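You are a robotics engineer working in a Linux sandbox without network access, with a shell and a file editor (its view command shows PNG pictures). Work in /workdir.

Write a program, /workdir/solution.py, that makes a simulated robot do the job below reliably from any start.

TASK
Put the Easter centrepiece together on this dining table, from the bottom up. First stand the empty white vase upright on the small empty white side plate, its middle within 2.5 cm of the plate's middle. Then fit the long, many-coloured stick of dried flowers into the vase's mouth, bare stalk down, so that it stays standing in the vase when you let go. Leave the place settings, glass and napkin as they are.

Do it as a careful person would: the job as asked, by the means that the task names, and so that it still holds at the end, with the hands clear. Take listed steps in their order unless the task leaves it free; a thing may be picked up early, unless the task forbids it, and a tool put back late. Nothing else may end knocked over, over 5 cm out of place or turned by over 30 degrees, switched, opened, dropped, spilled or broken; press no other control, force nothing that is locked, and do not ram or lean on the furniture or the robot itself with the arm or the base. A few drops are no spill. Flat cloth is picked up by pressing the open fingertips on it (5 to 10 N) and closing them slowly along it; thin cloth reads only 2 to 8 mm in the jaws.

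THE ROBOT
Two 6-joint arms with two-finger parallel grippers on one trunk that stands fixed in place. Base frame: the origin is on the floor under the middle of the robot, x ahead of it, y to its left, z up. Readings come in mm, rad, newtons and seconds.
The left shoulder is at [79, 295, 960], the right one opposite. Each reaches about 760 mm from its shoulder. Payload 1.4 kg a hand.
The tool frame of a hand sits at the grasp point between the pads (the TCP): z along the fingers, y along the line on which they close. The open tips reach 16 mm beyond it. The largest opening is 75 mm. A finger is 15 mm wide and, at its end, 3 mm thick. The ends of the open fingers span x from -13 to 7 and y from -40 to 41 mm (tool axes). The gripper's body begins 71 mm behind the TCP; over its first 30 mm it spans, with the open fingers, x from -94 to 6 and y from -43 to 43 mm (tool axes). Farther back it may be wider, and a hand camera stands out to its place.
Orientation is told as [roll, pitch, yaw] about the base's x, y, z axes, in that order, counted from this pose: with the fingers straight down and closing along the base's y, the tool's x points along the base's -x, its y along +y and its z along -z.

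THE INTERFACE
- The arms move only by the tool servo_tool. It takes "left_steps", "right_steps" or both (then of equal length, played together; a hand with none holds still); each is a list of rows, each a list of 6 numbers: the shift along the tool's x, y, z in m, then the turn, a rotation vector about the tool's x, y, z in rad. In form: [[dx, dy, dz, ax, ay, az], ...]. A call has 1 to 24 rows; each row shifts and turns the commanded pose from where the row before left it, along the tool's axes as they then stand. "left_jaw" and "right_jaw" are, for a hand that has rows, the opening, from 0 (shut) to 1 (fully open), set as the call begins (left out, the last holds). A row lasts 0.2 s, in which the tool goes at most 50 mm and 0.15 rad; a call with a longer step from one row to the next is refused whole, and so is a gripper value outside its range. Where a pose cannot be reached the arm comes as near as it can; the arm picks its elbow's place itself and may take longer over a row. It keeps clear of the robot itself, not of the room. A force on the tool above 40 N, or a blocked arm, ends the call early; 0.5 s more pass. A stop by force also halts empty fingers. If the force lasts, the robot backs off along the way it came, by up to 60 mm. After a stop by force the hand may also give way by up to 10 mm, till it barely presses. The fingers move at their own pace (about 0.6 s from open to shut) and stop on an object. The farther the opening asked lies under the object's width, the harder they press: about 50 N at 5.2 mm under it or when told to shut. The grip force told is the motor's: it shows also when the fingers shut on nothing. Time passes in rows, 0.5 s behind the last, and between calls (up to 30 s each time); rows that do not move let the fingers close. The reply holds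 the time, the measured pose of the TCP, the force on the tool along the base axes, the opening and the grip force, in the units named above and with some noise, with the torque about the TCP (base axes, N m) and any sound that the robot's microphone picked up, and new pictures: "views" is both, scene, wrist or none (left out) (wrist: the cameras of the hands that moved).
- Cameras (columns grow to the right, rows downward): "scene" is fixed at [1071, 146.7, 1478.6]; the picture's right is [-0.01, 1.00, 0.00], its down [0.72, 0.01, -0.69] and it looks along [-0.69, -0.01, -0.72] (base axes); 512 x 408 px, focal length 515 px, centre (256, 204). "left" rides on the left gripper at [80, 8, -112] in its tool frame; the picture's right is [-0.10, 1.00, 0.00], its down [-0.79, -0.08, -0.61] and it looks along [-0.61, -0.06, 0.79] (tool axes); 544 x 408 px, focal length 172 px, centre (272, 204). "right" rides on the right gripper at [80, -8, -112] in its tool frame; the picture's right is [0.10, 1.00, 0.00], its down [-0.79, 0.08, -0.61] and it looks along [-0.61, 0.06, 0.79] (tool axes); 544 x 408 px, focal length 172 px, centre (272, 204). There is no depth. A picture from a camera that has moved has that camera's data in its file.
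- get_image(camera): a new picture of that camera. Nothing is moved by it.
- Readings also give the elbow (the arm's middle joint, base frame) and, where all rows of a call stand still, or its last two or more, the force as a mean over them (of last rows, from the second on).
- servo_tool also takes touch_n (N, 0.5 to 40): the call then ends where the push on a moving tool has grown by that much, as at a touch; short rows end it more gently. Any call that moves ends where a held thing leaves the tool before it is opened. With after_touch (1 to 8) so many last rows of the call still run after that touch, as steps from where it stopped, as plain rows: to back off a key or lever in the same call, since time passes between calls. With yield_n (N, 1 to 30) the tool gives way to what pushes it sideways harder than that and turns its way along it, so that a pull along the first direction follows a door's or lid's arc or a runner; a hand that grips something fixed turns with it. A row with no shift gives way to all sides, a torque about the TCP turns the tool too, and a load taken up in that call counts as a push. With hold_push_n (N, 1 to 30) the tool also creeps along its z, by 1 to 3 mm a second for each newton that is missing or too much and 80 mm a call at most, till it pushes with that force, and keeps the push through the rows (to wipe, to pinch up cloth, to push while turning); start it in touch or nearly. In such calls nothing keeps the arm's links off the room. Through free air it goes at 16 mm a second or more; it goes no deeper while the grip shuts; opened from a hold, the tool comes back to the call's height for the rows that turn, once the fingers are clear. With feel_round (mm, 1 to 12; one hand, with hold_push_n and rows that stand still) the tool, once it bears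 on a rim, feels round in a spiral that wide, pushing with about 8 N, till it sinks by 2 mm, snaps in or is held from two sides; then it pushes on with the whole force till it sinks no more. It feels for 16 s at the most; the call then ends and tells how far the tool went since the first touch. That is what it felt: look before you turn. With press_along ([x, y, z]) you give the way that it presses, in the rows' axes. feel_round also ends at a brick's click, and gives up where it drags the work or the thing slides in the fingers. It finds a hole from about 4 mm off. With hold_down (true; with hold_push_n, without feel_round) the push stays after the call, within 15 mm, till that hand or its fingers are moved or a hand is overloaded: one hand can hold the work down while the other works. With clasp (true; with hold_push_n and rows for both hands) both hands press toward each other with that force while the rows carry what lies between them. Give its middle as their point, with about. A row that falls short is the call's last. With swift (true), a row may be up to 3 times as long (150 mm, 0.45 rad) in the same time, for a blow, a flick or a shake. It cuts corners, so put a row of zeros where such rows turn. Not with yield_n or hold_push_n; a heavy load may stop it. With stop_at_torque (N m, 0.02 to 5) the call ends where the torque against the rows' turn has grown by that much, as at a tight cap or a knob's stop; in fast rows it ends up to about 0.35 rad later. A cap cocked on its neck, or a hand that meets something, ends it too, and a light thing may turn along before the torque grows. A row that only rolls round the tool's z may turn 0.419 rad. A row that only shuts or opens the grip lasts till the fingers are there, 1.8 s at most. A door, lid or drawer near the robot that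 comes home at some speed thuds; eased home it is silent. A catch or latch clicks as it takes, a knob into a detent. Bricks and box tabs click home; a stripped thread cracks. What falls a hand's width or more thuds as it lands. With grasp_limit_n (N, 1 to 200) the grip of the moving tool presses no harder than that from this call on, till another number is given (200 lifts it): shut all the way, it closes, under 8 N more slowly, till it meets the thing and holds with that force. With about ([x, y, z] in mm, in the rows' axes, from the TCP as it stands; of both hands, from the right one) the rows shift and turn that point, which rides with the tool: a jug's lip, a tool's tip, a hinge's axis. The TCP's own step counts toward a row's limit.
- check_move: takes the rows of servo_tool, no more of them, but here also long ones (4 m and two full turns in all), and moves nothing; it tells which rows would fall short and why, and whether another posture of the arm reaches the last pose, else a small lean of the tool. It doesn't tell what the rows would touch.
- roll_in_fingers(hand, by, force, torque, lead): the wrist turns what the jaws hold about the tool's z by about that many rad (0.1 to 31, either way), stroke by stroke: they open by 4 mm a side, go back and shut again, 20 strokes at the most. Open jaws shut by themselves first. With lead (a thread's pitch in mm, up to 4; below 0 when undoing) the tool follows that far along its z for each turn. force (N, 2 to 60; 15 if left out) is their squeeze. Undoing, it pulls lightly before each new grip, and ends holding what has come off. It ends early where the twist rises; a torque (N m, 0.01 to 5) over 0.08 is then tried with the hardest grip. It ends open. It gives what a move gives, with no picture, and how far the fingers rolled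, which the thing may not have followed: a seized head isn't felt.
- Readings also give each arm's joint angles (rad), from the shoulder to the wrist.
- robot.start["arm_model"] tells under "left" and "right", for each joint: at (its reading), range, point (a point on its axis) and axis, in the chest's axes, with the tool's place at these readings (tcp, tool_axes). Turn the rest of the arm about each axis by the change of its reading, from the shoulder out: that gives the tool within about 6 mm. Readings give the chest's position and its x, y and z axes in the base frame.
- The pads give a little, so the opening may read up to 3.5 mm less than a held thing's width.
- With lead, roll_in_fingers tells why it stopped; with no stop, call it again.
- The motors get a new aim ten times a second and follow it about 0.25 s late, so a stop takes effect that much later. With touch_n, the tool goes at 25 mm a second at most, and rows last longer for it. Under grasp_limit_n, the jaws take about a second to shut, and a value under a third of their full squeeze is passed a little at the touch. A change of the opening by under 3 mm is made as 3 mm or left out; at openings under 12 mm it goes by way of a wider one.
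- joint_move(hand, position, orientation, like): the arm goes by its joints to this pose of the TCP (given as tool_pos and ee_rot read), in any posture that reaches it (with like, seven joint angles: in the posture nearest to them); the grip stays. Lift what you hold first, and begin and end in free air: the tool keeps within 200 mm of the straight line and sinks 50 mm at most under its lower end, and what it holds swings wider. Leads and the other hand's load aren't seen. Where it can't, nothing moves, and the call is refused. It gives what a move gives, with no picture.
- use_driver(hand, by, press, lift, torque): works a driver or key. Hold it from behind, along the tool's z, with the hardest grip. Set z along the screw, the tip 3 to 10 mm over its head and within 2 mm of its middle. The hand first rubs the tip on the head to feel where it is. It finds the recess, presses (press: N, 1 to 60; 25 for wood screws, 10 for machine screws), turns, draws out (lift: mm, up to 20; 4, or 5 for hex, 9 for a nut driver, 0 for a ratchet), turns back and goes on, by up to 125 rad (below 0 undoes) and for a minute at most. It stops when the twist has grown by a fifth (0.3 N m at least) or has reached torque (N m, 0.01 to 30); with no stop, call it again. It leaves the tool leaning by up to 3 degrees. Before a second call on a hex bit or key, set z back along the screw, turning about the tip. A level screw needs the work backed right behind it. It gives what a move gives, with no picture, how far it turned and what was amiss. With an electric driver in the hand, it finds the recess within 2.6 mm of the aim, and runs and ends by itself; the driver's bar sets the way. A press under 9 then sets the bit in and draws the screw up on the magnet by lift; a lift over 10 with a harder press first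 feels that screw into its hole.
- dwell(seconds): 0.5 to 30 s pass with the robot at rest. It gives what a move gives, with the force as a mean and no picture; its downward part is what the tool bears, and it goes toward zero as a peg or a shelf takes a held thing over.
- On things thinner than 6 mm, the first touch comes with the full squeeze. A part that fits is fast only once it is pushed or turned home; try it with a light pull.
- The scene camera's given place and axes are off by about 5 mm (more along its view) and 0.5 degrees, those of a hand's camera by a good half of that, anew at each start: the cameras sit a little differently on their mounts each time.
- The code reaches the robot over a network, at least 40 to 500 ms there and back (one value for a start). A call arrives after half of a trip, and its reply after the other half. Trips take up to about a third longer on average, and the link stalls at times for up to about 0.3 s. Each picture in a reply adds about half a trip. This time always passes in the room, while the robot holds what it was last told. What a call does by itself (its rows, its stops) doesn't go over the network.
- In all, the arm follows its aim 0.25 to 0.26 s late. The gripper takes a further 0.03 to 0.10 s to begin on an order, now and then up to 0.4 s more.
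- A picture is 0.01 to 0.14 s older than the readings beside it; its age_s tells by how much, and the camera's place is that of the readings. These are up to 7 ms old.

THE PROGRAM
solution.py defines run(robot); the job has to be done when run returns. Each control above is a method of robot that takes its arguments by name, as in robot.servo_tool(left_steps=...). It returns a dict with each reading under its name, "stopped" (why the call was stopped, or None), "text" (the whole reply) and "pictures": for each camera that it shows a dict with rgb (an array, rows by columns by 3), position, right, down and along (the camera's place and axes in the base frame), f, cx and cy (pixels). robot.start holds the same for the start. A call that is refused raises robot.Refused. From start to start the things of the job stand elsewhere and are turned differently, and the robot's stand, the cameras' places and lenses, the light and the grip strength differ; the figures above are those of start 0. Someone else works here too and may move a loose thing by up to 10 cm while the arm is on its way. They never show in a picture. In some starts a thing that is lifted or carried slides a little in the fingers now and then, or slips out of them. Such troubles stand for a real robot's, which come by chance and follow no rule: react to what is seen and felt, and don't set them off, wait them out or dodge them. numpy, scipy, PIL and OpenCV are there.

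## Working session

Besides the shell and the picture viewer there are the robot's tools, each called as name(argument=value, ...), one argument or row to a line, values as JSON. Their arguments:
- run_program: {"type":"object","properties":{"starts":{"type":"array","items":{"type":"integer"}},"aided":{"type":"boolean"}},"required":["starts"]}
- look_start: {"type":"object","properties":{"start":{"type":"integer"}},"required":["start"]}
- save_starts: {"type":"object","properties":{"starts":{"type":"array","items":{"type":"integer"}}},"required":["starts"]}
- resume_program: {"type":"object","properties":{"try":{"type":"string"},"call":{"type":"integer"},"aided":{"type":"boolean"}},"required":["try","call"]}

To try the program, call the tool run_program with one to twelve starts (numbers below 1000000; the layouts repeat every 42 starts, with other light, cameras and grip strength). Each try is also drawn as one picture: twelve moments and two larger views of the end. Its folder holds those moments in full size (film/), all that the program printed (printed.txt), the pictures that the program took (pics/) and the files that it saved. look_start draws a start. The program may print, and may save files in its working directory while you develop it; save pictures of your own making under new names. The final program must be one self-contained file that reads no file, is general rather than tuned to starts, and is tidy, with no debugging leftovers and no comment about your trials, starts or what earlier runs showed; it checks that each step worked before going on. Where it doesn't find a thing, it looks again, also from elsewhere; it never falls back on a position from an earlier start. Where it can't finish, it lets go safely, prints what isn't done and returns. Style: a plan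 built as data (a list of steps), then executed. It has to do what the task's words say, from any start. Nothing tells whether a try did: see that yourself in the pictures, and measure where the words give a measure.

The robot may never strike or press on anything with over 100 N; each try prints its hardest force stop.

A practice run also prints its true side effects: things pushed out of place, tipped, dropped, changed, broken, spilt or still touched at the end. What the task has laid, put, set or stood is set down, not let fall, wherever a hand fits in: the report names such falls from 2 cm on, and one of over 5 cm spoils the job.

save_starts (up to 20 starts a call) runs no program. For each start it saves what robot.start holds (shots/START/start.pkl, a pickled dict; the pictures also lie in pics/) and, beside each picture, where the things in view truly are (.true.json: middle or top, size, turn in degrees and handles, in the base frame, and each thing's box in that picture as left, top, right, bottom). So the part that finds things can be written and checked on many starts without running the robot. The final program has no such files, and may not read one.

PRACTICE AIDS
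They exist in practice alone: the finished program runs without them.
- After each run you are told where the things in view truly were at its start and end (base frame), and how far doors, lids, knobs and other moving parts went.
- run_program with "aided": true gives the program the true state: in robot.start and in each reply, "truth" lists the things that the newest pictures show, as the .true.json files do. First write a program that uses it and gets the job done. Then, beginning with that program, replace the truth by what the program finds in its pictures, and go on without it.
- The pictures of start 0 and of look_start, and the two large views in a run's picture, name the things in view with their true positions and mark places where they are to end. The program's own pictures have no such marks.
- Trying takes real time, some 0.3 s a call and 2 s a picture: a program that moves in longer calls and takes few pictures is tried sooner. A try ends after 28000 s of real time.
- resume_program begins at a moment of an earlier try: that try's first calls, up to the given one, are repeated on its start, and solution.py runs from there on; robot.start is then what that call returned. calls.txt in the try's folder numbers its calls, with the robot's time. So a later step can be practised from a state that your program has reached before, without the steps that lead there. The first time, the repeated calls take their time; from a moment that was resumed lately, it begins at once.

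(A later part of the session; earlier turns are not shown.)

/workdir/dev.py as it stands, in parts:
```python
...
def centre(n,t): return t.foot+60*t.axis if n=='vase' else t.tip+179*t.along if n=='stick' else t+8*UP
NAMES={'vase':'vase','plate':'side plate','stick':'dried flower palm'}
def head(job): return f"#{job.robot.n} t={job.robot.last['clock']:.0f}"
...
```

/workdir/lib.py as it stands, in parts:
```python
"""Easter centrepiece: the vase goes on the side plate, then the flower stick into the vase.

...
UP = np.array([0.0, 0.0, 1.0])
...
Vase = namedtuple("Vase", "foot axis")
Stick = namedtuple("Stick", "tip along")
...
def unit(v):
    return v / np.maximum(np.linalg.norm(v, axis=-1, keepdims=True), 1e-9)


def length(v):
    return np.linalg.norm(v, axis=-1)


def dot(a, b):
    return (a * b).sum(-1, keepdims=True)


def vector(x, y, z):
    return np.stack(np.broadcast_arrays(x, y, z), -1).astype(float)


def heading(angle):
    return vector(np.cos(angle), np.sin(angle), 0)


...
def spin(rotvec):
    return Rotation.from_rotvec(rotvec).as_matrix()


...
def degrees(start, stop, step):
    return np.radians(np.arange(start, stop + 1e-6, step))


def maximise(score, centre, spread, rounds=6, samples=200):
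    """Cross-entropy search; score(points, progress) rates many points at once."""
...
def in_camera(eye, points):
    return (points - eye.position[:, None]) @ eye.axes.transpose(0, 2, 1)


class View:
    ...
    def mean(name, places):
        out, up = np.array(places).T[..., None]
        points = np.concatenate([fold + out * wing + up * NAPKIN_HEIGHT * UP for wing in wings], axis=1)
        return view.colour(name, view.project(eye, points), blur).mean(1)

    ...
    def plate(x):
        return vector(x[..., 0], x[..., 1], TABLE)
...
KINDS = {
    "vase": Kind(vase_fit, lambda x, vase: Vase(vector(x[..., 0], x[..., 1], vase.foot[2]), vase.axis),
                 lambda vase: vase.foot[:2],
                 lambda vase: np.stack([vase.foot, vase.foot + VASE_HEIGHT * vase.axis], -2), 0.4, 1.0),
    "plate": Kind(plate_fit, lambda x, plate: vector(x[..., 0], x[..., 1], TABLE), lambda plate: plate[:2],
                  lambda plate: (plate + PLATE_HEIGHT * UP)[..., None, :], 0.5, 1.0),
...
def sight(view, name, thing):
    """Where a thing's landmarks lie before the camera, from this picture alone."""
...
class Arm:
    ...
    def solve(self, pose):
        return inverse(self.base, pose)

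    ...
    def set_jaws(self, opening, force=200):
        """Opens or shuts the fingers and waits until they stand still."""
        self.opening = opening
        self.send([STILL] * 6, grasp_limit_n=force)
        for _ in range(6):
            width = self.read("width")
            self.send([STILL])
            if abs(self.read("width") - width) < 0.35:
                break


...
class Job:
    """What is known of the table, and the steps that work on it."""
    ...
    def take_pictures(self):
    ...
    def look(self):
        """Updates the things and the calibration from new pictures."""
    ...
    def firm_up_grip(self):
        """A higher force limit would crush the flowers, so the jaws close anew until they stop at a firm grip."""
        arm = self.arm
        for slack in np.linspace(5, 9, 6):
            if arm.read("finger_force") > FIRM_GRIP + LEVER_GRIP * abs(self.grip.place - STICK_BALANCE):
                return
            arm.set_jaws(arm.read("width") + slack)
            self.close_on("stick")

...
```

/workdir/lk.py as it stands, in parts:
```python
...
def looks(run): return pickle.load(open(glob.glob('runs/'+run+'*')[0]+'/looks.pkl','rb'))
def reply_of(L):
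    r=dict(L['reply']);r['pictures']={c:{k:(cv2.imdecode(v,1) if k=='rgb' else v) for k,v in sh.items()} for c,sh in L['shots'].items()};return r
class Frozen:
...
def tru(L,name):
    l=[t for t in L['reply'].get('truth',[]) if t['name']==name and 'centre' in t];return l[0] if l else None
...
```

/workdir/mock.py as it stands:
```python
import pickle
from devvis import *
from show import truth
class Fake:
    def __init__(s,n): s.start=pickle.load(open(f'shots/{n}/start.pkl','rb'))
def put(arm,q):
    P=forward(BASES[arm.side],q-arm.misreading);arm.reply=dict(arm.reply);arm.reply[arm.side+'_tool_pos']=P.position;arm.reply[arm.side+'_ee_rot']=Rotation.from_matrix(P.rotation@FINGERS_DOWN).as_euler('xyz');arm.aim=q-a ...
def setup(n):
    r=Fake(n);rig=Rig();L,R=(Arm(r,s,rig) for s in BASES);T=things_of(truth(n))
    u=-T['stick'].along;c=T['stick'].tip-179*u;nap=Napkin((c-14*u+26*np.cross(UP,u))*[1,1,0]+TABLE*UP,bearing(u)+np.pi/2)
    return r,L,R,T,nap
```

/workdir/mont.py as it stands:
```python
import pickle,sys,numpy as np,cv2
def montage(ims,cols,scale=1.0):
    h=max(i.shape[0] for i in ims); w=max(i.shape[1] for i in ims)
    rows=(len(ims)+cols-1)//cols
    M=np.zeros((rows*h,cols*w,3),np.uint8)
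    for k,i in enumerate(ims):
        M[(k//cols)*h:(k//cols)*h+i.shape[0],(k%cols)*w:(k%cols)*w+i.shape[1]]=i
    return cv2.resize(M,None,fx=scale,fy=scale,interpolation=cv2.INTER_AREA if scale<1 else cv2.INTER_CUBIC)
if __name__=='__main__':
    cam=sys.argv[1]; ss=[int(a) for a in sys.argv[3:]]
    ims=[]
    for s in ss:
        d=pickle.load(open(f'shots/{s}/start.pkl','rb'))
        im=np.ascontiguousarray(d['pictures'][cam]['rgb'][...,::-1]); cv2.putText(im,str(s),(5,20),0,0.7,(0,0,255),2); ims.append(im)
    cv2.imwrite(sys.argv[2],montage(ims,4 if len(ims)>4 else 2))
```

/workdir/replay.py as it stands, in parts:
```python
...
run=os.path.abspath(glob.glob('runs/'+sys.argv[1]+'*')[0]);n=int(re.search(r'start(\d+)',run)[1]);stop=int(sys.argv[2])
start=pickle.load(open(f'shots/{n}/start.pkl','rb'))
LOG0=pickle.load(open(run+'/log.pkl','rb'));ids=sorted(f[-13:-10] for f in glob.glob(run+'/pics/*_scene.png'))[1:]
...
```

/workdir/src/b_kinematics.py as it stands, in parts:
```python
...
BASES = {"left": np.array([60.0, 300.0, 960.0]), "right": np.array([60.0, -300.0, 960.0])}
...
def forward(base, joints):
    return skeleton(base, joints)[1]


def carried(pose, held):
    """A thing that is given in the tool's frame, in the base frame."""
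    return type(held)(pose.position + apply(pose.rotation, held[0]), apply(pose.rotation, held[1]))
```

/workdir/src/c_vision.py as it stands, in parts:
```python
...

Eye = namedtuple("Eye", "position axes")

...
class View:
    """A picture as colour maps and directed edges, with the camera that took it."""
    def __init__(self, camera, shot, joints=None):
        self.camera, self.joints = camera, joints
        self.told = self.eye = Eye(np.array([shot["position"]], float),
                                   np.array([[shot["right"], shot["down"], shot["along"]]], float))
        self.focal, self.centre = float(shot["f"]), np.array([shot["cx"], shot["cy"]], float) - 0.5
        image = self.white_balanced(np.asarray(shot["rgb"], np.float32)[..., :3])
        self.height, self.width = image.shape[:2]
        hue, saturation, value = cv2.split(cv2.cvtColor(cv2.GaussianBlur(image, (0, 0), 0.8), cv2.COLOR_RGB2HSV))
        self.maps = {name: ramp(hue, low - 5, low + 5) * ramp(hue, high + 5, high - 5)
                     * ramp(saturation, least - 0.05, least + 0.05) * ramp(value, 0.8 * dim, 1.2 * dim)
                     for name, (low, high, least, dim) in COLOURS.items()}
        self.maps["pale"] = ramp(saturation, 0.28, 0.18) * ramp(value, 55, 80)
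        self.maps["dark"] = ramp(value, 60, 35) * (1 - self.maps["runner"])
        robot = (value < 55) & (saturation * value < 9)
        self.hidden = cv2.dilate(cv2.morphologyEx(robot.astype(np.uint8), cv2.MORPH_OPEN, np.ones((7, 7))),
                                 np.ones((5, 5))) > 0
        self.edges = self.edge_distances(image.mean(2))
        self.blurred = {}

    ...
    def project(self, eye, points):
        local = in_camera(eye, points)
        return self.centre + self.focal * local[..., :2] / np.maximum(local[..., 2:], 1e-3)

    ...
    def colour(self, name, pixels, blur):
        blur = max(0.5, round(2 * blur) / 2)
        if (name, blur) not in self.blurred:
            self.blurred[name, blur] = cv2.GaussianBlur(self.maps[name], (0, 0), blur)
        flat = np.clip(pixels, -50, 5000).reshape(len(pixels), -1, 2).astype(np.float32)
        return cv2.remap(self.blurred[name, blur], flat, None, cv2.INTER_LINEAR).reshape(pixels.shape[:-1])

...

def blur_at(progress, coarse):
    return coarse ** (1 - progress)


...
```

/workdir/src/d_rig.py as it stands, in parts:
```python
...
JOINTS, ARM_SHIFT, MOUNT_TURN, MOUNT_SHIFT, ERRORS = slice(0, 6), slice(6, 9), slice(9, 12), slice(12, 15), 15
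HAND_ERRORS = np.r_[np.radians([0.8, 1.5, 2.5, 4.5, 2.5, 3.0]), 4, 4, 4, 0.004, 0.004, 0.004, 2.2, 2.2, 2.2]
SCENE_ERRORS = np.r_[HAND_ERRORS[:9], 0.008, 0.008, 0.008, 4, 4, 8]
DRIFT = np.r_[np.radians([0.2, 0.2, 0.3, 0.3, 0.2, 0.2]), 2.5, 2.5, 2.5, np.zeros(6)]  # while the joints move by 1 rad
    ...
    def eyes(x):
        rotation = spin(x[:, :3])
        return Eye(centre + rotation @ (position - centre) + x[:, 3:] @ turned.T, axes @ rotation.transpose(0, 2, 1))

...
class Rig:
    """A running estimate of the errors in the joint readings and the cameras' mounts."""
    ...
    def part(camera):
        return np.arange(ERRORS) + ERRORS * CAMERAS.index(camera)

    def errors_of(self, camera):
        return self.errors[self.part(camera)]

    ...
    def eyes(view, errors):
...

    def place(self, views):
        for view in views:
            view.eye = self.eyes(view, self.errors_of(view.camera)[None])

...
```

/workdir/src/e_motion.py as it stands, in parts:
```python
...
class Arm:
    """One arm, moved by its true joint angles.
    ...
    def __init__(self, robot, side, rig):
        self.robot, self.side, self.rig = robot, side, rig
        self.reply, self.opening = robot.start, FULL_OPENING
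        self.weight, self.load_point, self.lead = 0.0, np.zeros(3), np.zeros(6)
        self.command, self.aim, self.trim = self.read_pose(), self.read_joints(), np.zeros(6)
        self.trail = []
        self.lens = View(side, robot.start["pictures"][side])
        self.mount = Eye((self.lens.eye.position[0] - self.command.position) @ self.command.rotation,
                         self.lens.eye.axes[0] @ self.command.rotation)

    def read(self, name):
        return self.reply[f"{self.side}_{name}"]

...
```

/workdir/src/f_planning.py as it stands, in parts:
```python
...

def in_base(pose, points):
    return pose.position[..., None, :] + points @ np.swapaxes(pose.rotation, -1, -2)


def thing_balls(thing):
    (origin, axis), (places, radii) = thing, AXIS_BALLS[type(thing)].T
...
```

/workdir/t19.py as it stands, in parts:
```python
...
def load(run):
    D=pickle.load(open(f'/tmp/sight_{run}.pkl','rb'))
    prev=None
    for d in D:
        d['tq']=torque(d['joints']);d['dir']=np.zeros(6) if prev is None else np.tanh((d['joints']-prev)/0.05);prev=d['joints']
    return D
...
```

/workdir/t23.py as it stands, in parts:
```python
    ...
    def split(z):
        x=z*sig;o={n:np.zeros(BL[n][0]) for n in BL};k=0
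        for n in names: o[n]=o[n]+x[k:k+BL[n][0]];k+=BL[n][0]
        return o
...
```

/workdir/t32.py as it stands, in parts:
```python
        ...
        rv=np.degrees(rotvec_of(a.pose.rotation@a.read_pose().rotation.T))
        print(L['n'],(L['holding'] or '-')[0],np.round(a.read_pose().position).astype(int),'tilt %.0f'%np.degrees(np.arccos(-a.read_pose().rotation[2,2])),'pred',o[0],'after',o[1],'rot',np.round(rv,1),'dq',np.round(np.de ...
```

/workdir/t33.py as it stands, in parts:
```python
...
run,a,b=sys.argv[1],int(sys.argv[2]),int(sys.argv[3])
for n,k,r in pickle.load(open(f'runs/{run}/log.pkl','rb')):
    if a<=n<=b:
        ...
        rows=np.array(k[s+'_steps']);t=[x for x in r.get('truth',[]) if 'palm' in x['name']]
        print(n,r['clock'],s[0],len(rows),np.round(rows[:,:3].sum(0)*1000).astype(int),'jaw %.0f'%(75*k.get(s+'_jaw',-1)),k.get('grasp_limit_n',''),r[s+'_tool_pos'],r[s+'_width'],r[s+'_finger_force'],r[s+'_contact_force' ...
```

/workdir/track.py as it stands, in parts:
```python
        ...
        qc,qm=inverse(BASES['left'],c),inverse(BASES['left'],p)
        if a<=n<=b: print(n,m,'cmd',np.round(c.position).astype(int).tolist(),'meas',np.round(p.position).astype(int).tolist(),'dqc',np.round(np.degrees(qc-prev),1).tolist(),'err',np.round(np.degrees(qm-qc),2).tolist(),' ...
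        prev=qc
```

View /workdir/v/x.png

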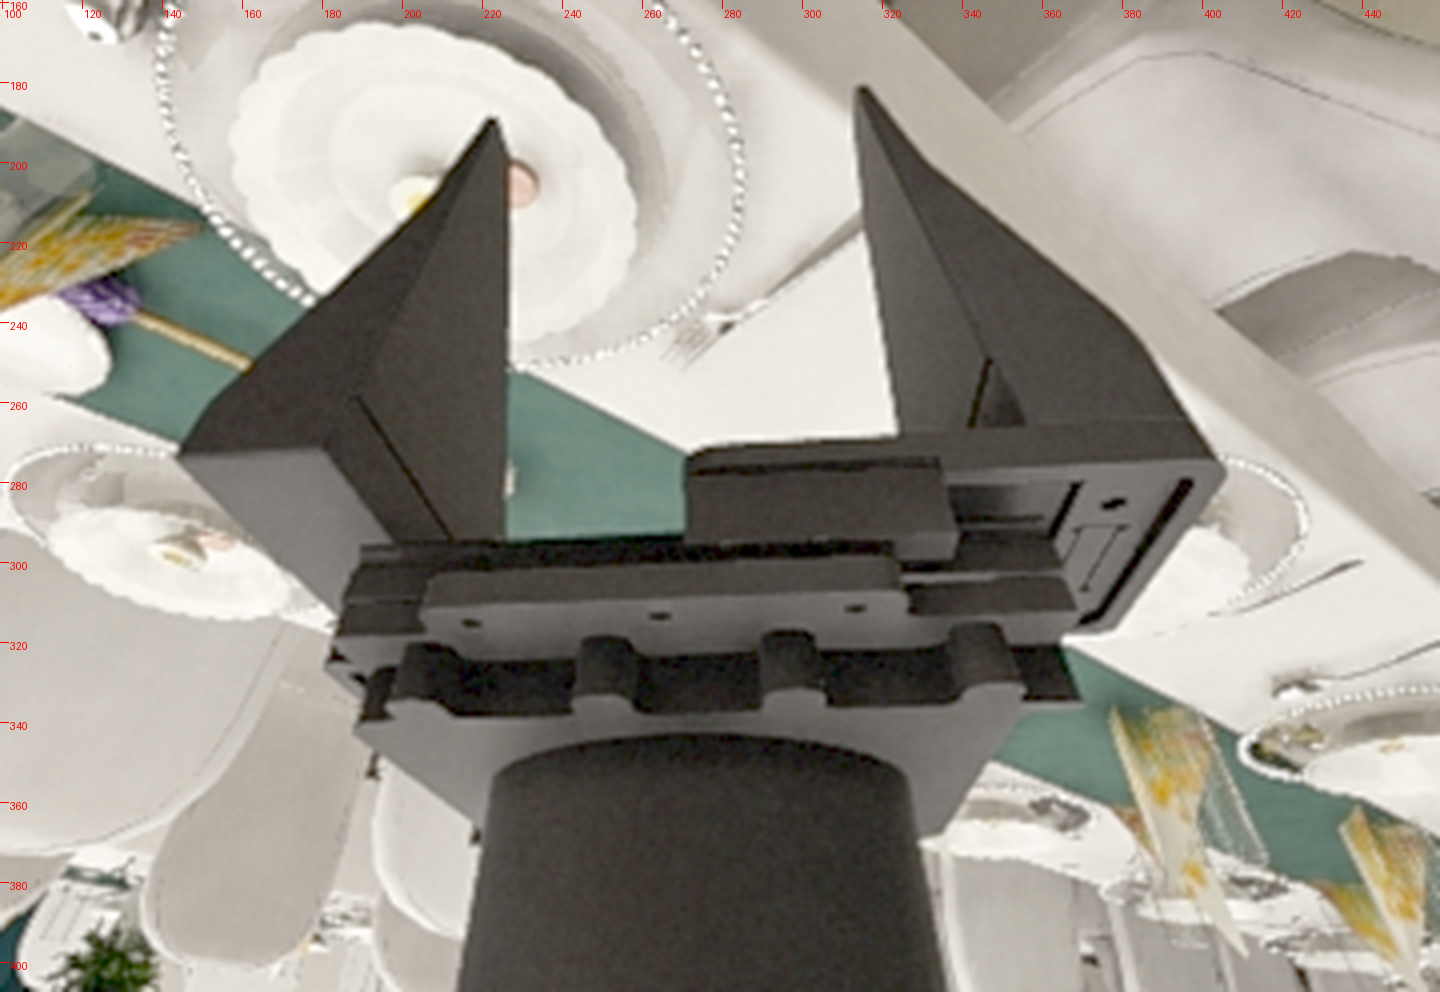

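```bash
cd /workdir && cat lk.py | head -60; ls runs/*/looks.pkl
```

```text
import sys,glob,pickle,re
from mock import *
from mont import montage
np.set_printoptions(precision=2,suppress=True,linewidth=190)
def looks(run): return pickle.load(open(glob.glob('runs/'+run+'*')[0]+'/looks.pkl','rb'))
def reply_of(L):
    r=dict(L['reply']);r['pictures']={c:{k:(cv2.imdecode(v,1) if k=='rgb' else v) for k,v in sh.items()} for c,sh in L['shots'].items()};return r
class Frozen:
    Refused=KeyError
    def __init__(s,r): s.start=s.last=r
    def servo_tool(s,**k): return s.start
def job_at(L):
    job=Job(Frozen(reply_of(L)));job.rig.errors=L['errors'].copy();job.rig.covariance=L['cov'].copy();job.things=dict(L['things']);job.seen=set(L['seen'])
    job.holding,job.held,job.calibrated=L['holding'],L['held'],set(L['calibrated']);job.arm=job.arms.get(L['side']);return job
def tru(L,name):
    l=[t for t in L['reply'].get('truth',[]) if t['name']==name and 'centre' in t];return l[0] if l else None
def pictures(job,extra={},k=1):
    ims=[]
    for v in job.views:
        im=bgr(job.robot.start['pictures'][v.camera],k)
        draw(im,v,**{n:t for n,t in job.things.items() if n!=job.holding},k=k)
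        if job.holding: draw(im,v,**{job.holding:carried(job.arm.pose,job.held)},col=(255,0,0),k=k)
        if extra: draw(im,v,**extra,col=(0,255,0),k=k)
        ims.append(im)
    return ims
if __name__=='__main__':
    ims=[]
    for a in sys.argv[1:]:
        run,n=a.split(':');L=[l for l in looks(run) if l['n']==int(n)][0];job=job_at(L);job.look();print(a,job.ratings,tru(L,'vase'))
        ims+=pictures(job)
    cv2.imwrite('v/c.png',montage(ims,3,1.0))
runs/012_start0/looks.pkl
runs/012_start2/looks.pkl
runs/012_start30/looks.pkl
runs/012_start6/looks.pkl
runs/013_start0/looks.pkl
runs/013_start2/looks.pkl
runs/013_start30/looks.pkl
runs/014_start2/looks.pkl
runs/014_start30/looks.pkl
runs/014_start6/looks.pkl
runs/017_start3/looks.pkl
runs/017_start30/looks.pkl
runs/017_start6/looks.pkl
runs/020_start0/looks.pkl
runs/020_start3/looks.pkl
runs/020_start9/looks.pkl
```

```bash
cd /workdir && cat > t37.py <<'E'
# finger outline model: bundle adjustment
from lk import *
from scipy.optimize import least_squares
from scipy.ndimage import map_coordinates
def mount_of(st,side):
    class R: start=st
    return Arm(R,side,Rig()).mount
cams=[];pics=[]  # cams: mount eye; pics: (cam index, green image, width, f, centre)
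def green(rgb): return cv2.GaussianBlur(np.asarray(rgb,np.float32)[...,1],(0,0),0.6)
idx={}
for n in range(60):
    st=pickle.load(open(f'shots/{n}/start.pkl','rb'))
    for side in('left','right'):
        sh=st['pictures'][side];idx[n,side]=len(cams);cams.append(mount_of(st,side))
        pics.append((idx[n,side],green(sh['rgb']),st[side+'_width'],sh['f'],np.array([sh['cx'],sh['cy']])-.5))
for run in ('020_start0','020_start3','020_start9','017_start30','017_start6','014_start2'):
    n=int(run.split('start')[1])
    for L in looks(run):
        if L['holding'] or L['reply']['left_width']>60: continue
        sh=reply_of(L)['pictures']['left'];pics.append((idx[n,'left'],green(sh['rgb']),L['reply']['left_width'],sh['f'],np.array([sh['cx'],sh['cy']])-.5))
print(len(pics))
def eye(c,e):
    m=cams[c];return m.position+e[3:]@m.axes, spin(e[:3])@m.axes
def proj(p,e,P):
    pos,ax=eye(p[0],e);l=(P-pos)@ax.T;return p[4]+p[3]*l[...,:2]/l[...,2:]
# initial model from start 12 left
p=pics[idx[12,'left']];e0=np.array([0,0,0,3.,-3,-2])
pos,ax=eye(p[0],e0)
def ray(u,v): return np.r_[(np.array([u,v])-p[4])/p[3],1]@ax
def at(u,v,k,val): r=ray(u,v);return pos+r*(val-pos[k])/r[k]
M=np.array([at(323.5,265,1,37.5),at(313,192,1,37.5),at(317,182,2,15),at(331,200,2,-10),at(378,240,2,-45)])-[0,37.5,0]
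print(M)
SEG=((0,1),(2,3),(3,4))
def outline(M,w):
    o=[]
    for s in(1,-1):
        P=(M+[0,w/2,0])*[1,s,1]
        for a,b in SEG: o.append((P[a],P[b],s))
    return o
T=np.linspace(.1,.9,9)[:,None]
def samples(p,e,M):
    px=[];nn=[]
    for a,b,s in outline(M,p[2]):
        q=proj(p,e,a+T*(b-a));d=unit(q[-1]-q[0]);px.append(q);nn.append(np.tile(s*np.array([d[1],-d[0]]),(len(T),1)))
    return np.vstack(px),np.vstack(nn)
def val(g,q): return map_coordinates(g,[q[...,1],q[...,0]],order=1)
def score(p,e,M,d=1.2):
    q,n=samples(p,e,M);a,b=val(p[1],q+d*n),val(p[1],q-d*n);return np.mean(np.clip((a-b)/(a+b+10),-.05,.3))
E_=np.zeros((len(cams),6));sd=np.array([.005,.005,.005,2.5,2.5,4])
first={}
for p in pics: first.setdefault(p[0],p)
for c,p in first.items():
    E_[c]=maximise(lambda X,pr:np.array([score(p,x,M,4-2.8*pr)-0.003*((x/sd)**2).sum() for x in X]),np.zeros(6),sd,rounds=7,samples=64)[0]
for it in range(4):
    obs=[]
    for p in pics:
        q,n=samples(p,E_[p[0]],M);t=np.arange(-3,3.01,.1);pr=val(p[1],q[:,None]+t[:,None]*n[:,None]);g=pr[:,10:]-pr[:,:-10];k=g.argmax(1)
        ok=(g.max(1)>8)&(k>0)&(k<g.shape[1]-1)
        w=np.maximum(g-0.6*g.max(1,keepdims=True),0);off=(w*t[5:-5]).sum(1)/np.maximum(w.sum(1),1e-6)
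        obs.append((q+off[:,None]*n,n,ok))
    def res_p(p,o,e,M):
        q,n=samples(p,e,M);return (((q-o[0])*n).sum(1)*o[2])/0.4
    M0=M.copy()
    for alt in range(3):
        # joint gauss-newton
        N=6*len(cams)+M.size;H=np.zeros((N,N));b=np.zeros(N)
        for p,o in zip(pics,obs):
            x=np.r_[E_[p[0]],M.ravel()];f=lambda x:res_p(p,o,x[:6],x[6:].reshape(-1,3));r=f(x);J=np.array([(f(x+1e-4*v)-r)/1e-4 for v in np.eye(len(x))]).T
            wt=1/(1+(r/2)**2);ii=np.r_[6*p[0]+np.arange(6),6*len(cams)+np.arange(M.size)]
            H[np.ix_(ii,ii)]+=J.T@(wt[:,None]*J);b[ii]-=J.T@(wt*r)
        pr=np.r_[np.tile(sd,len(cams)),np.array([[5,.3,.5],[5,.3,.5],[5,5,.5],[5,5,5],[5,5,2]]).ravel()];x0=np.r_[E_.ravel(),(M-M0).ravel()]
        H+=np.diag(1/pr**2);b-=x0/pr**2;dx=np.linalg.solve(H,b);E_+=dx[:6*len(cams)].reshape(-1,6);M=M+dx[6*len(cams):].reshape(-1,3)
    r=np.array([res_p(p,o,E_[p[0]],M)*.4 for p,o in zip(pics,obs)])
    print(it,'rms px',np.sqrt((r**2).mean()),np.median(np.abs(r)),'ok',np.mean([o[2].mean() for o in obs]));print(M);print('mean',E_.mean(0)*[1e3,1e3,1e3,1,1,1],'sd',E_.std(0)*[1e3,1e3,1e3,1,1,1],flush=True)
print(np.round(r.mean(0).reshape(6,-1),2))
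for n in(0,2,3,6,9,30): print(n,E_[idx[n,'left']]*[1e3,1e3,1e3,1,1,1])
pickle.dump((M,E_,idx),open('v/mount.pkl','wb'))
E
time python3 t37.py
```

```text
189
[[-37.88   0.   -35.35]
 [ -4.77   0.    16.28]
 [  6.05   2.58  15.  ]
 [  5.14   7.66 -10.  ]
 [  0.36  25.75 -45.  ]]
0 rms px 0.2929183337831661 0.0938048150412108 ok 0.9260239075053891
[[-49.23   2.17 -34.97]
 [ -2.86  -0.29  16.22]
 [  7.19   2.12  15.  ]
 [  7.24   7.23 -13.31]
 [  7.15  20.81 -45.34]]
mean [ 0.01 -1.09  0.11  0.43 -0.05 -0.29] sd [3.33 1.79 2.93 1.98 2.01 3.24]
1 rms px 0.284603723832135 0.0917894818248439 ok 0.9276895943562612
[[-50.14   2.42 -34.92]
 [ -2.82  -0.38  16.21]
 [  7.25   2.07  15.  ]
 [  7.03   7.32 -13.01]
 [  7.24  20.75 -45.34]]
mean [-0.   -1.23  0.22  0.41 -0.09 -0.2 ] sd [3.21 1.82 2.97 1.98 2.02 3.27]
2 rms px 0.28563884270210016 0.09234634596518095 ok 0.9262198706643153
[[-50.21   2.44 -34.92]
 [ -2.81  -0.39  16.2 ]
 [  7.22   2.09  15.  ]
 [  7.03   7.32 -13.01]
 [  7.21  20.78 -45.34]]
mean [-0.   -1.25  0.23  0.41 -0.09 -0.18] sd [3.2  1.83 2.99 1.98 2.02 3.26]
3 rms px 0.28630038819930326 0.0922176537997464 ok 0.9263178522437784
[[-50.23   2.44 -34.92]
 [ -2.8   -0.4   16.2 ]
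 [  7.22   2.09  15.  ]
 [  7.03   7.32 -13.02]
 [  7.21  20.79 -45.34]]
mean [-0.   -1.24  0.25  0.41 -0.09 -0.18] sd [3.2  1.83 2.99 1.98 2.02 3.26]
[[ 0.07 -0.02 -0.07 -0.1  -0.17 -0.19 -0.2   0.05  0.21]
 [-0.01 -0.05 -0.03 -0.04 -0.08 -0.06 -0.07 -0.04 -0.01]
 [-0.06 -0.06  0.01 -0.04 -0.03 -0.04 -0.01 -0.02 -0.02]
 [ 0.14  0.11  0.03 -0.01 -0.08 -0.2  -0.23  0.03  0.3 ]
 [-0.   -0.01 -0.   -0.   -0.02 -0.01 -0.01 -0.03 -0.  ]
 [-0.01 -0.   -0.02  0.02 -0.01 -0.05 -0.03  0.01 -0.04]]
0 [-3.68  1.04  2.68  0.26 -2.79 -4.14]
2 [ 2.81 -7.71  1.81  2.62  0.31 -1.06]
3 [ 1.71 -5.15  2.85  1.34 -1.4   4.54]
6 [ 6.28 -1.26  2.03 -0.75  3.03  0.2 ]
9 [ 2.94 -2.13  4.78  0.81  3.37  1.06]
30 [ 3.79 -3.08 -0.54  1.24  3.75  0.44]
real	0m28.627s
user	0m28.105s
sys	0m0.907s
```

```bash
cd /workdir && python3 - <<'E'
p='src/c_vision.py';s=open(p).read()
s=s.replace('''        robot = (value < 55)''','''        self.maps["light"] = image[..., 1]
        robot = (value < 55)''')
s=s.replace('''def blur_at(progress, coarse):''','''def finger_fit(view, eye, pose, opening, blur):
    """Rates the places of a hand's camera by how much lighter its picture is just outside the fingers' outline."""
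    start, end = np.swapaxes(FINGER_EDGES + [0, opening / 2, 0], 0, 1)[:, :, None]
    lines, total = start + np.linspace(0, 1, 12)[:, None] * (end - start), 0
    for sign in (-1, 1):
        pixels = view.project(eye, in_base(pose, lines.reshape(1, -1, 3) * [1, sign, 1])).reshape(-1, *lines.shape[:2], 2)
        outward = sign * blur * unit(pixels[:, :, -1:] - pixels[:, :, :1])[..., ::-1] * [1, -1]
        step = view.colour("light", pixels + outward, 0.6 * blur) - view.colour("light", pixels - outward, 0.6 * blur)
        total = total + (step / np.sqrt(np.abs(step) + 5)).mean((1, 2))
    return total


def blur_at(progress, coarse):''')
s=s.replace('''Eye = namedtuple''','''# The straight edges of a finger's outline as its hand's camera sees it, in the tool frame; y counts from the pad.
FINGER_EDGES = np.array([[[-45.5, 2.2, -29.8], [-7.5, -0.1, 11.1]], [[7.2, 2.6, 12.2], [7, 6.8, -10.2]],
                         [[7, 8.7, -16.2], [7.2, 19.4, -42.1]]])

Eye = namedtuple''')
open(p,'w').write(s)
p='src/d_rig.py';s=open(p).read()
s=s.replace('''HAND_ERRORS = np.r_[np.radians([0.8, 1.5, 2.5, 4.5, 2.5, 3.0]), 4, 4, 4, 0.004, 0.004, 0.004, 2.2, 2.2, 2.2]
''','''MOUNT_ERRORS = np.array([0.004, 0.004, 0.004, 2, 2, 3.3])
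HAND_ERRORS = np.r_[np.radians([0.8, 1.5, 2.5, 4.5, 2.5, 3.0]), 4, 4, 4, 0.003, 0.003, 0.002, 0.4, 0.4, 0.4]
''')
s=s.replace('''    def place(self, views):''','''    def find_mount(self, view, opening):
        """Finds how a hand's camera sits on its mount from where it shows the open fingers."""
        pose = forward(BASES[view.camera], view.joints)

        def score(z, progress):
            eye = self.eyes(view, np.c_[np.zeros((len(z), ARM_SHIFT.stop)), z * MOUNT_ERRORS])
            return finger_fit(view, eye, pose, opening, blur_at(progress, 5)) - 0.02 * dot(z, z)[:, 0]

        found = maximise(score, np.zeros(6), np.full(6, 1.3), rounds=16, samples=300)[0]
        self.errors[self.part(view.camera)[ARM_SHIFT.stop:]] = found * MOUNT_ERRORS

    def place(self, views):''')
open(p,'w').write(s)
p='src/e_motion.py';s=open(p).read()
s=s.replace('''View(side, robot.start["pictures"][side])
''','''View(side, robot.start["pictures"][side], self.aim)
        rig.find_mount(self.lens, self.read("width"))
''')
open(p,'w').write(s)
# in_base belongs to kinematics now
p='src/f_planning.py';s=open(p).read()
f='''def in_base(pose, points):
    return pose.position[..., None, :] + points @ np.swapaxes(pose.rotation, -1, -2)


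'''
s=s.replace(f,'');open(p,'w').write(s)
p='src/b_kinematics.py';s=open(p).read()
s=s.replace('def carried(',f+'def carried(');open(p,'w').write(s)
E
sh build.sh; cat > t38.py <<'E'
from lk import *
M,E_,idx=pickle.load(open('v/mount.pkl','rb'));D=[]
import time;t0=time.time()
for n in range(60):
    class R: start=pickle.load(open(f'shots/{n}/start.pkl','rb'))
    for side in('left','right'):
        rig=Rig();a=Arm(R,side,rig);e=rig.errors_of(side)[9:]
        def tip(e): return spin(e[:3])@a.mount.axes@(np.array([0,0,10.])-a.mount.position-e[3:]@a.mount.axes)
        D.append(tip(e)-tip(E_[idx[n,side]]))
D=np.array(D);print(D.mean(0),D.std(0),np.abs(D).max(0),(time.time()-t0)/120)
E
python3 t38.py
```

```text
[-0.02  0.12 -0.31] [0.12 0.35 0.7 ] [0.36 0.93 1.83] 0.11301544507344564
```

```bash
cd /workdir && cat > t39.py <<'E'
# replay of a run's looks; lowest fingertip by the estimate at the end of each stick approach
from lk import *
run=sys.argv[1];n=int(run.split('start')[1])
LOG={k:(a,r) for k,a,r in pickle.load(open(f'runs/{run}/log.pkl','rb'))}
fr=Frozen(pickle.load(open(f'shots/{n}/start.pkl','rb')));job=Job(fr)
LL=looks(run)
for i,L in enumerate(LL):
    fr.start=fr.last=reply_of(L);job.holding,job.held,job.arm=L['holding'],L['held'],job.arms.get(L['side'])
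    for k in L['things']:
        if k not in job.things or k=='napkin' or k not in L['seen']: job.things[k]=L['things'][k]
    job.seen=set(L['seen']);job.look()
    nxt=LL[i+1]['n'] if i+1<len(LL) else 0
    cl=[k for k in range(L['n'],nxt) if LOG[k][0].get('grasp_limit_n',200)<100]
    if cl and not L['holding']:
        k=cl[0]-1;a=job.arm;a.reply=LOG[k][1];w=a.read('width')
        tips=in_base(a.pose,np.array([[x,s*(w/2+y),16] for x in(-2.8,7.2) for y in(0,2.2) for s in(-1,1)]))
        old=Rig();old.errors=L['errors2'];b=Arm.__new__(Arm);b.side,b.rig,b.reply=a.side,old,a.reply
        t=tru(L,'dried flower palm');st=job.things['stick'];pl=tru(L,'side plate')
        print(k,'low tip %.1f'%(tips[:,2].min()-760),'tcp',a.pose.position,'old',b.pose.position,'F',a.read('contact_force'),a.read('finger_force'),'stick err',(st.tip+179*st.along-t['centre'])[:2],'tilt %.0f'%np.degrees(np.arccos(-a.pose.rotation[2,2])),np.degrees(a.misreading),flush=True)
E
(python3 t39.py 020_start9 > v/a.txt; ) & (python3 t39.py 020_start3; python3 t39.py 020_start0) > v/b.txt; wait; cat v/a.txt v/b.txt
```

```text
38 low tip 5.8 tcp [418.8  -66.88 786.05] old [417.82 -66.65 784.73] F [-2.6, 3.9, 3.4] 0.1 stick err [-0.15 -0.47] tilt 22 [ 0.46  0.14  0.23  2.32 -1.85 -1.99]
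57 low tip 4.3 tcp [544.92  68.09 788.38] old [545.85  70.2  788.06] F [0.3, 0.5, 1.0] 0.0 stick err [-0.03 -0.21] tilt 23 [ 0.59  0.53  0.55  2.5  -1.8  -2.01]
77 low tip 7.6 tcp [531.5   54.87 791.71] old [532.02  56.69 791.67] F [-2.4, 1.4, 5.1] 0.1 stick err [-1.01  0.94] tilt 23 [ 0.91  1.05 -0.05  2.9  -1.62 -2.05]
97 low tip 9.6 tcp [631.52 155.61 794.7 ] old [631.67 157.79 794.17] F [-12.4, 3.7, 7.0] 0.4 stick err [-2.8   2.33] tilt 28 [ 0.99  0.98 -0.29  2.81 -1.16 -2.08]
117 low tip 9.2 tcp [629.21 150.95 795.48] old [629.33 153.24 795.05] F [-10.7, 2.1, 8.9] 0.8 stick err [-3.52  3.35] tilt 28 [ 1.16  0.91 -0.36  2.83 -0.85 -2.05]
151 low tip 8.4 tcp [612.88 141.86 788.81] old [611.89 142.16 788.27] F [3.0, -4.3, 8.4] 2.1 stick err [-6.04  1.97] tilt 13 [ 1.17  1.45 -0.43  2.68  0.03 -2.47]
37 low tip 7.5 tcp [501.41  87.37 791.17] old [500.5   88.08 787.12] F [-2.5, 0.0, 1.1] 0.1 stick err [-1.34 -6.45] tilt 28 [-0.24  0.71 -0.07 -1.69 -0.34  1.98]
55 low tip 7.5 tcp [500.93  92.63 791.39] old [500.88  93.73 787.13] F [-4.5, 1.6, 1.7] 0.1 stick err [-2.9  -6.73] tilt 22 [-0.05  0.97  0.15 -2.17  0.07  1.93]
73 low tip 9.9 tcp [575.99 176.52 795.  ] old [576.89 178.85 790.57] F [-8.9, 1.8, 2.5] 0.0 stick err [-5.26 -4.64] tilt 28 [ 0.27  0.78  0.07 -2.36  0.42  1.9 ]
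93 low tip 9.6 tcp [608.48 203.52 791.77] old [609.49 207.26 788.48] F [-10.8, -0.1, 6.3] 0.3 stick err [-5.4  -3.61] tilt 32 [ 0.84  0.81 -0.09 -2.45  0.66  1.92]
119 low tip 9.2 tcp [597.49 225.4  791.43] old [598.11 228.37 787.67] F [-8.6, 0.7, 3.8] 0.3 stick err [-6.52 -3.62] tilt 23 [ 0.79  0.85 -0.14 -3.07  0.76  2.22]
37 low tip 4.2 tcp [428.01  88.12 781.83] old [426.5   86.24 779.78] F [-0.2, -0.1, 1.8] 0.0 stick err [-7.21  3.21] tilt 20 [-0.21  0.76 -0.3   1.23 -0.04 -1.5 ]
57 low tip 5.0 tcp [517.62 175.51 781.4 ] old [519.63 175.19 779.91] F [-0.1, 0.5, 1.9] 0.0 stick err [-7.51  2.17] tilt 10 [-0.08  0.76 -0.19  0.95  0.51 -1.45]
```

```bash
cd /workdir && cat > t40.py <<'E'
# bias of the stick sighting from a hand camera: camera pose from the true vase+plate(+stick) vs. stick alone
from lk import *
for run in sys.argv[1:]:
  n=int(run.split('start')[1]);fr=Frozen(pickle.load(open(f'shots/{n}/start.pkl','rb')));job=Job(fr)
  for L in looks(run):
    if L['holding'] or L['reply']['left_width']>60: continue
    t=tru(L,'dried flower palm');p=tru(L,'side plate');v=tru(L,'vase')
    if not(t and p and v) or t['centre'][2]>780: continue
    fr.start=reply_of(L);mount=job.rig.errors_of('left')[9:].copy();job.take_pictures()
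    e=L['errors2'][15:30].copy();e[9:]=mount
    view=[x for x in job.views if x.camera=='left'][0];view.eye=Rig.eyes(view,e[None])
    al=heading(np.radians(t['yaw']));T=dict(stick=Stick(np.array(t['centre'])*[1,1,0]+775.6*UP-179*al,al),plate=vector(*p['centre'][:2],760),vase=Vase(np.array(v['centre'])-60*UP,UP))
    o=[]
    for k,th in T.items():
        s=sight(view,k,th);pr=in_camera(view.eye,KINDS[k].marks(th)[None])[0]
        o.append(f"{k} {s.rating:.2f} r {length(pr).mean():.0f} deep {np.round(length(s.marks)-length(pr)).astype(int).tolist()} dz {np.round(((s.marks-pr)@view.eye.axes[0])[:,2]).astype(int).tolist()}")
    print(run[-2:],L['n'],'cam',view.eye.position[0].round().astype(int),' | '.join(o),flush=True)
E
python3 t40.py 020_start9 > v/a.txt & python3 t40.py 020_start3 020_start0 > v/b.txt; wait; cat v/a.txt v/b.txt
```

```text
t9 6 cam [569 204 959] stick 0.00 r 287 deep [0, 0] dz [0, 0] | plate 0.31 r 325 deep [2] dz [1] | vase 0.60 r 213 deep [0, 0] dz [3, 3]
t9 8 cam [584 190 903] stick 0.00 r 247 deep [0, 0] dz [0, 0] | plate 0.24 r 285 deep [0] dz [0] | vase 0.61 r 171 deep [0, 0] dz [2, 2]
t9 29 cam [403 -36 962] stick 0.00 r 230 deep [0, 0] dz [0, 0] | plate 0.28 r 245 deep [2] dz [1] | vase 0.61 r 218 deep [-1, 1] dz [4, 4]
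t9 34 cam [ 417  -40 1009] stick 0.61 r 266 deep [4, 4] dz [-6, -4] | plate 0.54 r 274 deep [3] dz [-3] | vase 0.54 r 239 deep [-2, -1] dz [2, 2]
t9 36 cam [424 -33 956] stick 0.55 r 218 deep [3, 3] dz [-5, -3] | plate 0.49 r 227 deep [3] dz [-3] | vase 0.41 r 199 deep [-2, -1] dz [3, 2]
t9 48 cam [ 438  -14 1008] stick 0.64 r 264 deep [4, 4] dz [-6, -4] | plate 0.57 r 266 deep [2] dz [-2] | vase 0.62 r 230 deep [-4, -2] dz [3, 3]
t9 53 cam [466  79 996] stick 0.58 r 249 deep [9, 8] dz [-9, -9] | plate 0.49 r 278 deep [0] dz [-2] | vase 0.66 r 247 deep [-4, -3] dz [2, 2]
t9 55 cam [467  69 943] stick 0.55 r 201 deep [9, 7] dz [-9, -8] | plate 0.39 r 232 deep [1] dz [-3] | vase 0.59 r 208 deep [-4, -2] dz [1, 1]
t9 67 cam [497 107 998] stick 0.70 r 251 deep [7, 4] dz [-7, -6] | plate 0.41 r 288 deep [-11] dz [8] | vase 0.51 r 257 deep [-6, -5] dz [2, 2]
t9 71 cam [452  69 998] stick 0.65 r 257 deep [7, 4] dz [-8, -5] | plate 0.50 r 280 deep [0] dz [-2] | vase 0.67 r 249 deep [-4, -2] dz [1, 1]
t9 73 cam [454  59 945] stick 0.47 r 212 deep [9, 6] dz [-10, -7] | plate 0.31 r 234 deep [7] dz [-8] | vase 0.57 r 209 deep [-1, 1] dz [0, 0]
t9 87 cam [501 121 993] stick 0.83 r 255 deep [6, 1] dz [-8, -3] | plate 0.39 r 291 deep [3] dz [-7] | vase 0.52 r 262 deep [-4, -3] dz [0, 0]
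t9 91 cam [508 102 961] stick 0.60 r 225 deep [5, 4] dz [-6, -5] | plate 0.20 r 253 deep [0] dz [0] | vase 0.25 r 226 deep [0, 0] dz [0, 0]
t9 93 cam [517 102 902] stick 0.60 r 174 deep [2, 1] dz [-3, -3] | plate 0.20 r 213 deep [0] dz [0] | vase 0.25 r 197 deep [0, 0] dz [0, 0]
t9 107 cam [550 146 955] stick 0.58 r 220 deep [3, 2] dz [-5, -3] | plate 0.20 r 276 deep [0] dz [0] | vase 0.25 r 253 deep [0, 0] dz [0, 0]
t9 111 cam [502  98 954] stick 0.73 r 243 deep [2, 1] dz [-2, -3] | plate 0.20 r 247 deep [0] dz [0] | vase 0.25 r 222 deep [0, 0] dz [0, 0]
t9 113 cam [516 100 895] stick 0.65 r 192 deep [0, -2] dz [-1, 0] | plate 0.20 r 207 deep [0] dz [0] | vase 0.25 r 193 deep [0, 0] dz [0, 0]
t9 140 cam [506 104 954] stick 0.66 r 241 deep [2, 3] dz [-3, -4] | plate 0.20 r 250 deep [0] dz [0] | vase 0.25 r 225 deep [0, 0] dz [0, 0]
t9 145 cam [642 192 995] stick 0.73 r 242 deep [6, 3] dz [-8, -3] | plate 0.42 r 347 deep [2] dz [-5] | vase 0.53 r 322 deep [5, 5] dz [-1, -1]
t9 147 cam [641 188 948] stick 0.63 r 200 deep [2, 3] dz [-5, -2] | plate 0.36 r 316 deep [5] dz [-7] | vase 0.63 r 297 deep [-4, -2] dz [3, 3]
t3 6 cam [567 251 954] stick 0.00 r 301 deep [0, 0] dz [0, 0] | plate 0.20 r 334 deep [0] dz [0] | vase 0.67 r 217 deep [2, 3] dz [-2, -2]
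t3 8 cam [589 248 900] stick 0.00 r 277 deep [0, 0] dz [0, 0] | plate 0.20 r 310 deep [0] dz [0] | vase 0.61 r 172 deep [2, 2] dz [-2, -2]
t3 29 cam [371 -11 960] stick 0.00 r 228 deep [0, 0] dz [0, 0] | plate 0.26 r 240 deep [-3] dz [1] | vase 0.60 r 210 deep [4, 5] dz [-2, -2]
t3 33 cam [ 436  116 1000] stick 0.56 r 255 deep [4, 6] dz [-4, -4] | plate 0.64 r 280 deep [8] dz [-6] | vase 0.68 r 250 deep [2, 3] dz [-2, -2]
t3 35 cam [437 103 945] stick 0.50 r 204 deep [7, 9] dz [-8, -8] | plate 0.57 r 230 deep [7] dz [-6] | vase 0.64 r 207 deep [3, 3] dz [-3, -3]
t3 47 cam [467 147 995] stick 0.69 r 250 deep [4, 6] dz [-4, -4] | plate 0.61 r 286 deep [7] dz [-5] | vase 0.61 r 258 deep [2, 2] dz [-1, -1]
t3 51 cam [425  96 991] stick 0.60 r 245 deep [6, 9] dz [-9, -8] | plate 0.60 r 267 deep [7] dz [-6] | vase 0.69 r 236 deep [2, 2] dz [-2, -2]
t3 53 cam [425  91 935] stick 0.53 r 197 deep [8, 10] dz [-12, -9] | plate 0.38 r 222 deep [5] dz [-5] | vase 0.58 r 199 deep [3, 3] dz [-3, -3]
t3 65 cam [479 162 991] stick 0.75 r 246 deep [5, 8] dz [-9, -7] | plate 0.45 r 290 deep [6] dz [-6] | vase 0.41 r 264 deep [3, 2] dz [-3, -3]
t3 69 cam [459 118 954] stick 0.59 r 220 deep [6, 10] dz [-11, -10] | plate 0.22 r 239 deep [-6] dz [4] | vase 0.25 r 214 deep [0, 0] dz [0, 0]
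t3 71 cam [468 121 894] stick 0.58 r 169 deep [6, 7] dz [-9, -7] | plate 0.23 r 198 deep [-4] dz [2] | vase 0.25 r 186 deep [0, 0] dz [0, 0]
t3 83 cam [538 208 949] stick 0.62 r 218 deep [2, 6] dz [-6, -7] | plate 0.20 r 293 deep [0] dz [0] | vase 0.25 r 276 deep [0, 0] dz [0, 0]
t3 87 cam [495 119 928] stick 0.73 r 243 deep [0, 3] dz [-4, -5] | plate 0.20 r 214 deep [0] dz [0] | vase 0.25 r 193 deep [0, 0] dz [0, 0]
t3 89 cam [502 126 872] stick 0.63 r 200 deep [0, 3] dz [-4, -5] | plate 0.20 r 183 deep [0] dz [0] | vase 0.25 r 177 deep [0, 0] dz [0, 0]
t3 109 cam [ 472  110 1049] stick 0.34 r 338 deep [-1, 2] dz [-4, -3] | plate 0.20 r 311 deep [0] dz [0] | vase 0.25 r 273 deep [0, 0] dz [0, 0]
t3 113 cam [491 162 951] stick 0.32 r 235 deep [-3, 1] dz [-2, -2] | plate 0.20 r 260 deep [0] dz [0] | vase 0.25 r 239 deep [0, 0] dz [0, 0]
t3 115 cam [498 166 896] stick 0.26 r 189 deep [2, 1] dz [-3, -2] | plate 0.20 r 230 deep [0] dz [0] | vase 0.25 r 220 deep [0, 0] dz [0, 0]
t0 6 cam [510 247 978] stick 0.00 r 318 deep [0, 0] dz [0, 0] | plate 0.20 r 346 deep [0] dz [0] | vase 0.66 r 231 deep [-1, -4] dz [-3, -3]
t0 8 cam [526 242 924] stick 0.00 r 288 deep [0, 0] dz [0, 0] | plate 0.20 r 316 deep [0] dz [0] | vase 0.68 r 188 deep [-1, -4] dz [-3, -3]
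t0 29 cam [282   9 980] stick 0.00 r 249 deep [0, 0] dz [0, 0] | plate 0.42 r 269 deep [1] dz [-6] | vase 0.68 r 240 deep [-3, -5] dz [-2, -2]
t0 33 cam [330  -3 952] stick 0.60 r 211 deep [3, 7] dz [-8, -7] | plate 0.41 r 216 deep [-3] dz [-1] | vase 0.59 r 186 deep [-5, -6] dz [1, 1]
t0 35 cam [332   4 897] stick 0.58 r 164 deep [6, 8] dz [-11, -9] | plate 0.34 r 174 deep [-2] dz [-3] | vase 0.49 r 156 deep [-5, -5] dz [0, -1]
t0 48 cam [475 147 955] stick 0.61 r 215 deep [6, 9] dz [-10, -9] | plate 0.20 r 252 deep [0] dz [0] | vase 0.25 r 228 deep [0, 0] dz [0, 0]
t0 53 cam [570 212 998] stick 0.75 r 244 deep [7, 6] dz [-8, -5] | plate 0.47 r 347 deep [2] dz [-4] | vase 0.50 r 325 deep [4, 3] dz [-1, -1]
t0 55 cam [567 213 948] stick 0.69 r 199 deep [5, 5] dz [-7, -4] | plate 0.37 r 317 deep [10] dz [-8] | vase 0.52 r 302 deep [-3, -3] dz [2, 2]
```

```bash
cd /workdir && cat > t41.py <<'E'
from lk import *
import lib
DATA=[]
for run in ('020_start9','020_start3','020_start0','017_start30','017_start6','014_start2','017_start3'):
  n=int(run.split('start')[1]);fr=Frozen(pickle.load(open(f'shots/{n}/start.pkl','rb')));job=Job(fr);mount=job.rig.errors_of('left')[9:].copy();c=0
  for L in looks(run):
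    if L['holding'] or L['reply']['left_width']>60 or c>=6: continue
    t=tru(L,'dried flower palm');p=tru(L,'side plate');v=tru(L,'vase')
    if not(t and p and v) or t['centre'][2]>780 or v['centre'][2]<822: continue
    fr.start=reply_of(L);job.take_pictures();e=L['errors2'][15:30].copy();e[9:]=mount
    view=[x for x in job.views if x.camera=='left'][0];view.eye=Rig.eyes(view,e[None])
    al=heading(np.radians(t['yaw']));st=Stick(np.array(t['centre'])*[1,1,0]+775.6*UP-179*al,al);va=Vase(np.array(v['centre'])-60*UP,UP)
    s=sight(view,'vase',va)
    if s.rating<0.52 or sight(view,'stick',st).rating<0.45: continue
    d=((s.marks-in_camera(view.eye,KINDS['vase'].marks(va)[None])[0])@view.eye.axes[0]).mean(0)
    view.eye=Eye(view.eye.position-d,view.eye.axes);view.edges=view.edges.astype(np.float16);DATA.append((view,st,vector(*p['centre'][:2],760)));c+=1
print(len(DATA))
B0=lib.STICK_BANDS
def resid(name,view,th):
    s=sight(view,name,th);return ((s.marks-in_camera(view.eye,KINDS[name].marks(th)[None])[0])@view.eye.axes[0]),s.rating
for k in (1,.9,.8,.7):
    lib.STICK_BANDS=tuple((n,a,b,r*k if a else r) for n,a,b,r in B0)
    R=[resid('stick',v,st) for v,st,_ in DATA];dz=np.array([r[0][:,2] for r in R]);ds=np.array([r[0]@st.along for r,(_,st,_) in zip(R,DATA)])
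    print(k,'dz',dz.mean(0),dz.std(0),'ds',ds.mean(0),ds.std(0),'rating %.2f'%np.mean([r[1] for r in R]),flush=True)
R=[resid('plate',v,p) for v,_,p in DATA];R=[r for r in R if r[1]>.5];print('plate',len(R),np.mean([r[0] for r in R],0),np.std([r[0] for r in R],0))
# colour profiles along and across
for name in('straw','purple','magenta','leaf'):
    s=np.arange(100,370,6.);o=[]
    for v,st,_ in DATA:
        P=st.tip+s[:,None]*st.along;f=unit(np.cross(np.cross(st.along,v.eye.position[0]-P),st.along));o.append(v.colour(name,v.project(v.eye,(P+12*f)[None]),.5)[0])
    print(name,''.join(str(min(9,int(x*10))) for x in np.mean(o,0)))
for name,a,b,r in B0:
    o=[];x=np.arange(-22,23,2.)
    for v,st,_ in DATA:
        for s in np.linspace(a,b,7)[1:-1]:
            P=st.tip+s*st.along;sd=unit(np.cross(st.along,v.eye.position[0]-P));o.append(v.colour(name,v.project(v.eye,(P+x[:,None]*sd)[None]),.5)[0])
    m=np.mean(o,0);print(name,a,b,r,''.join(str(min(9,int(x*10))) for x in m),'half width %.1f'%(m.sum()/m.max()))
E
time python3 t41.py
```

```text
17
1 dz [-8.02 -6.64] [2.25 2.  ] ds [0.3  0.28] [1.09 1.09] rating 0.59
0.9 dz [-5.02 -3.48] [2.17 1.84] ds [0.31 0.29] [0.99 0.98] rating 0.59
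0.8 dz [-2.11  0.26] [2.65 2.12] ds [0.66 0.63] [0.9  0.91] rating 0.58
0.7 dz [2.91 5.74] [2.86 2.72] ds [0.99 0.96] [1.18 1.17] rating 0.53
plate 11 [[ 0.79 -0.72 -4.46]] [[0.87 1.1  1.21]]
straw 665000000000000000010001564410000003444331000
purple 000457999999970000000000000001444410000000000
magenta 000000000000009999800000000000000000000000000
leaf 000000000000000000067664000000000000000000000
straw 0 113 4.5 00000000456531000000000 half width 4.7
purple 113 179 15 00016999999999998720000 half width 13.6
magenta 179 212 15 00017999999999998730000 half width 13.5
leaf 212 242 14.5 00005887766665444420000 half width 11.0
straw 242 274 14 00001344433344444432223 half width 15.4
purple 274 306 13 00001344444444443320000 half width 12.5
straw 306 353 9 00000023333333333210000 half width 12.1
real	0m19.151s
user	0m18.749s
sys	0m0.774s
```

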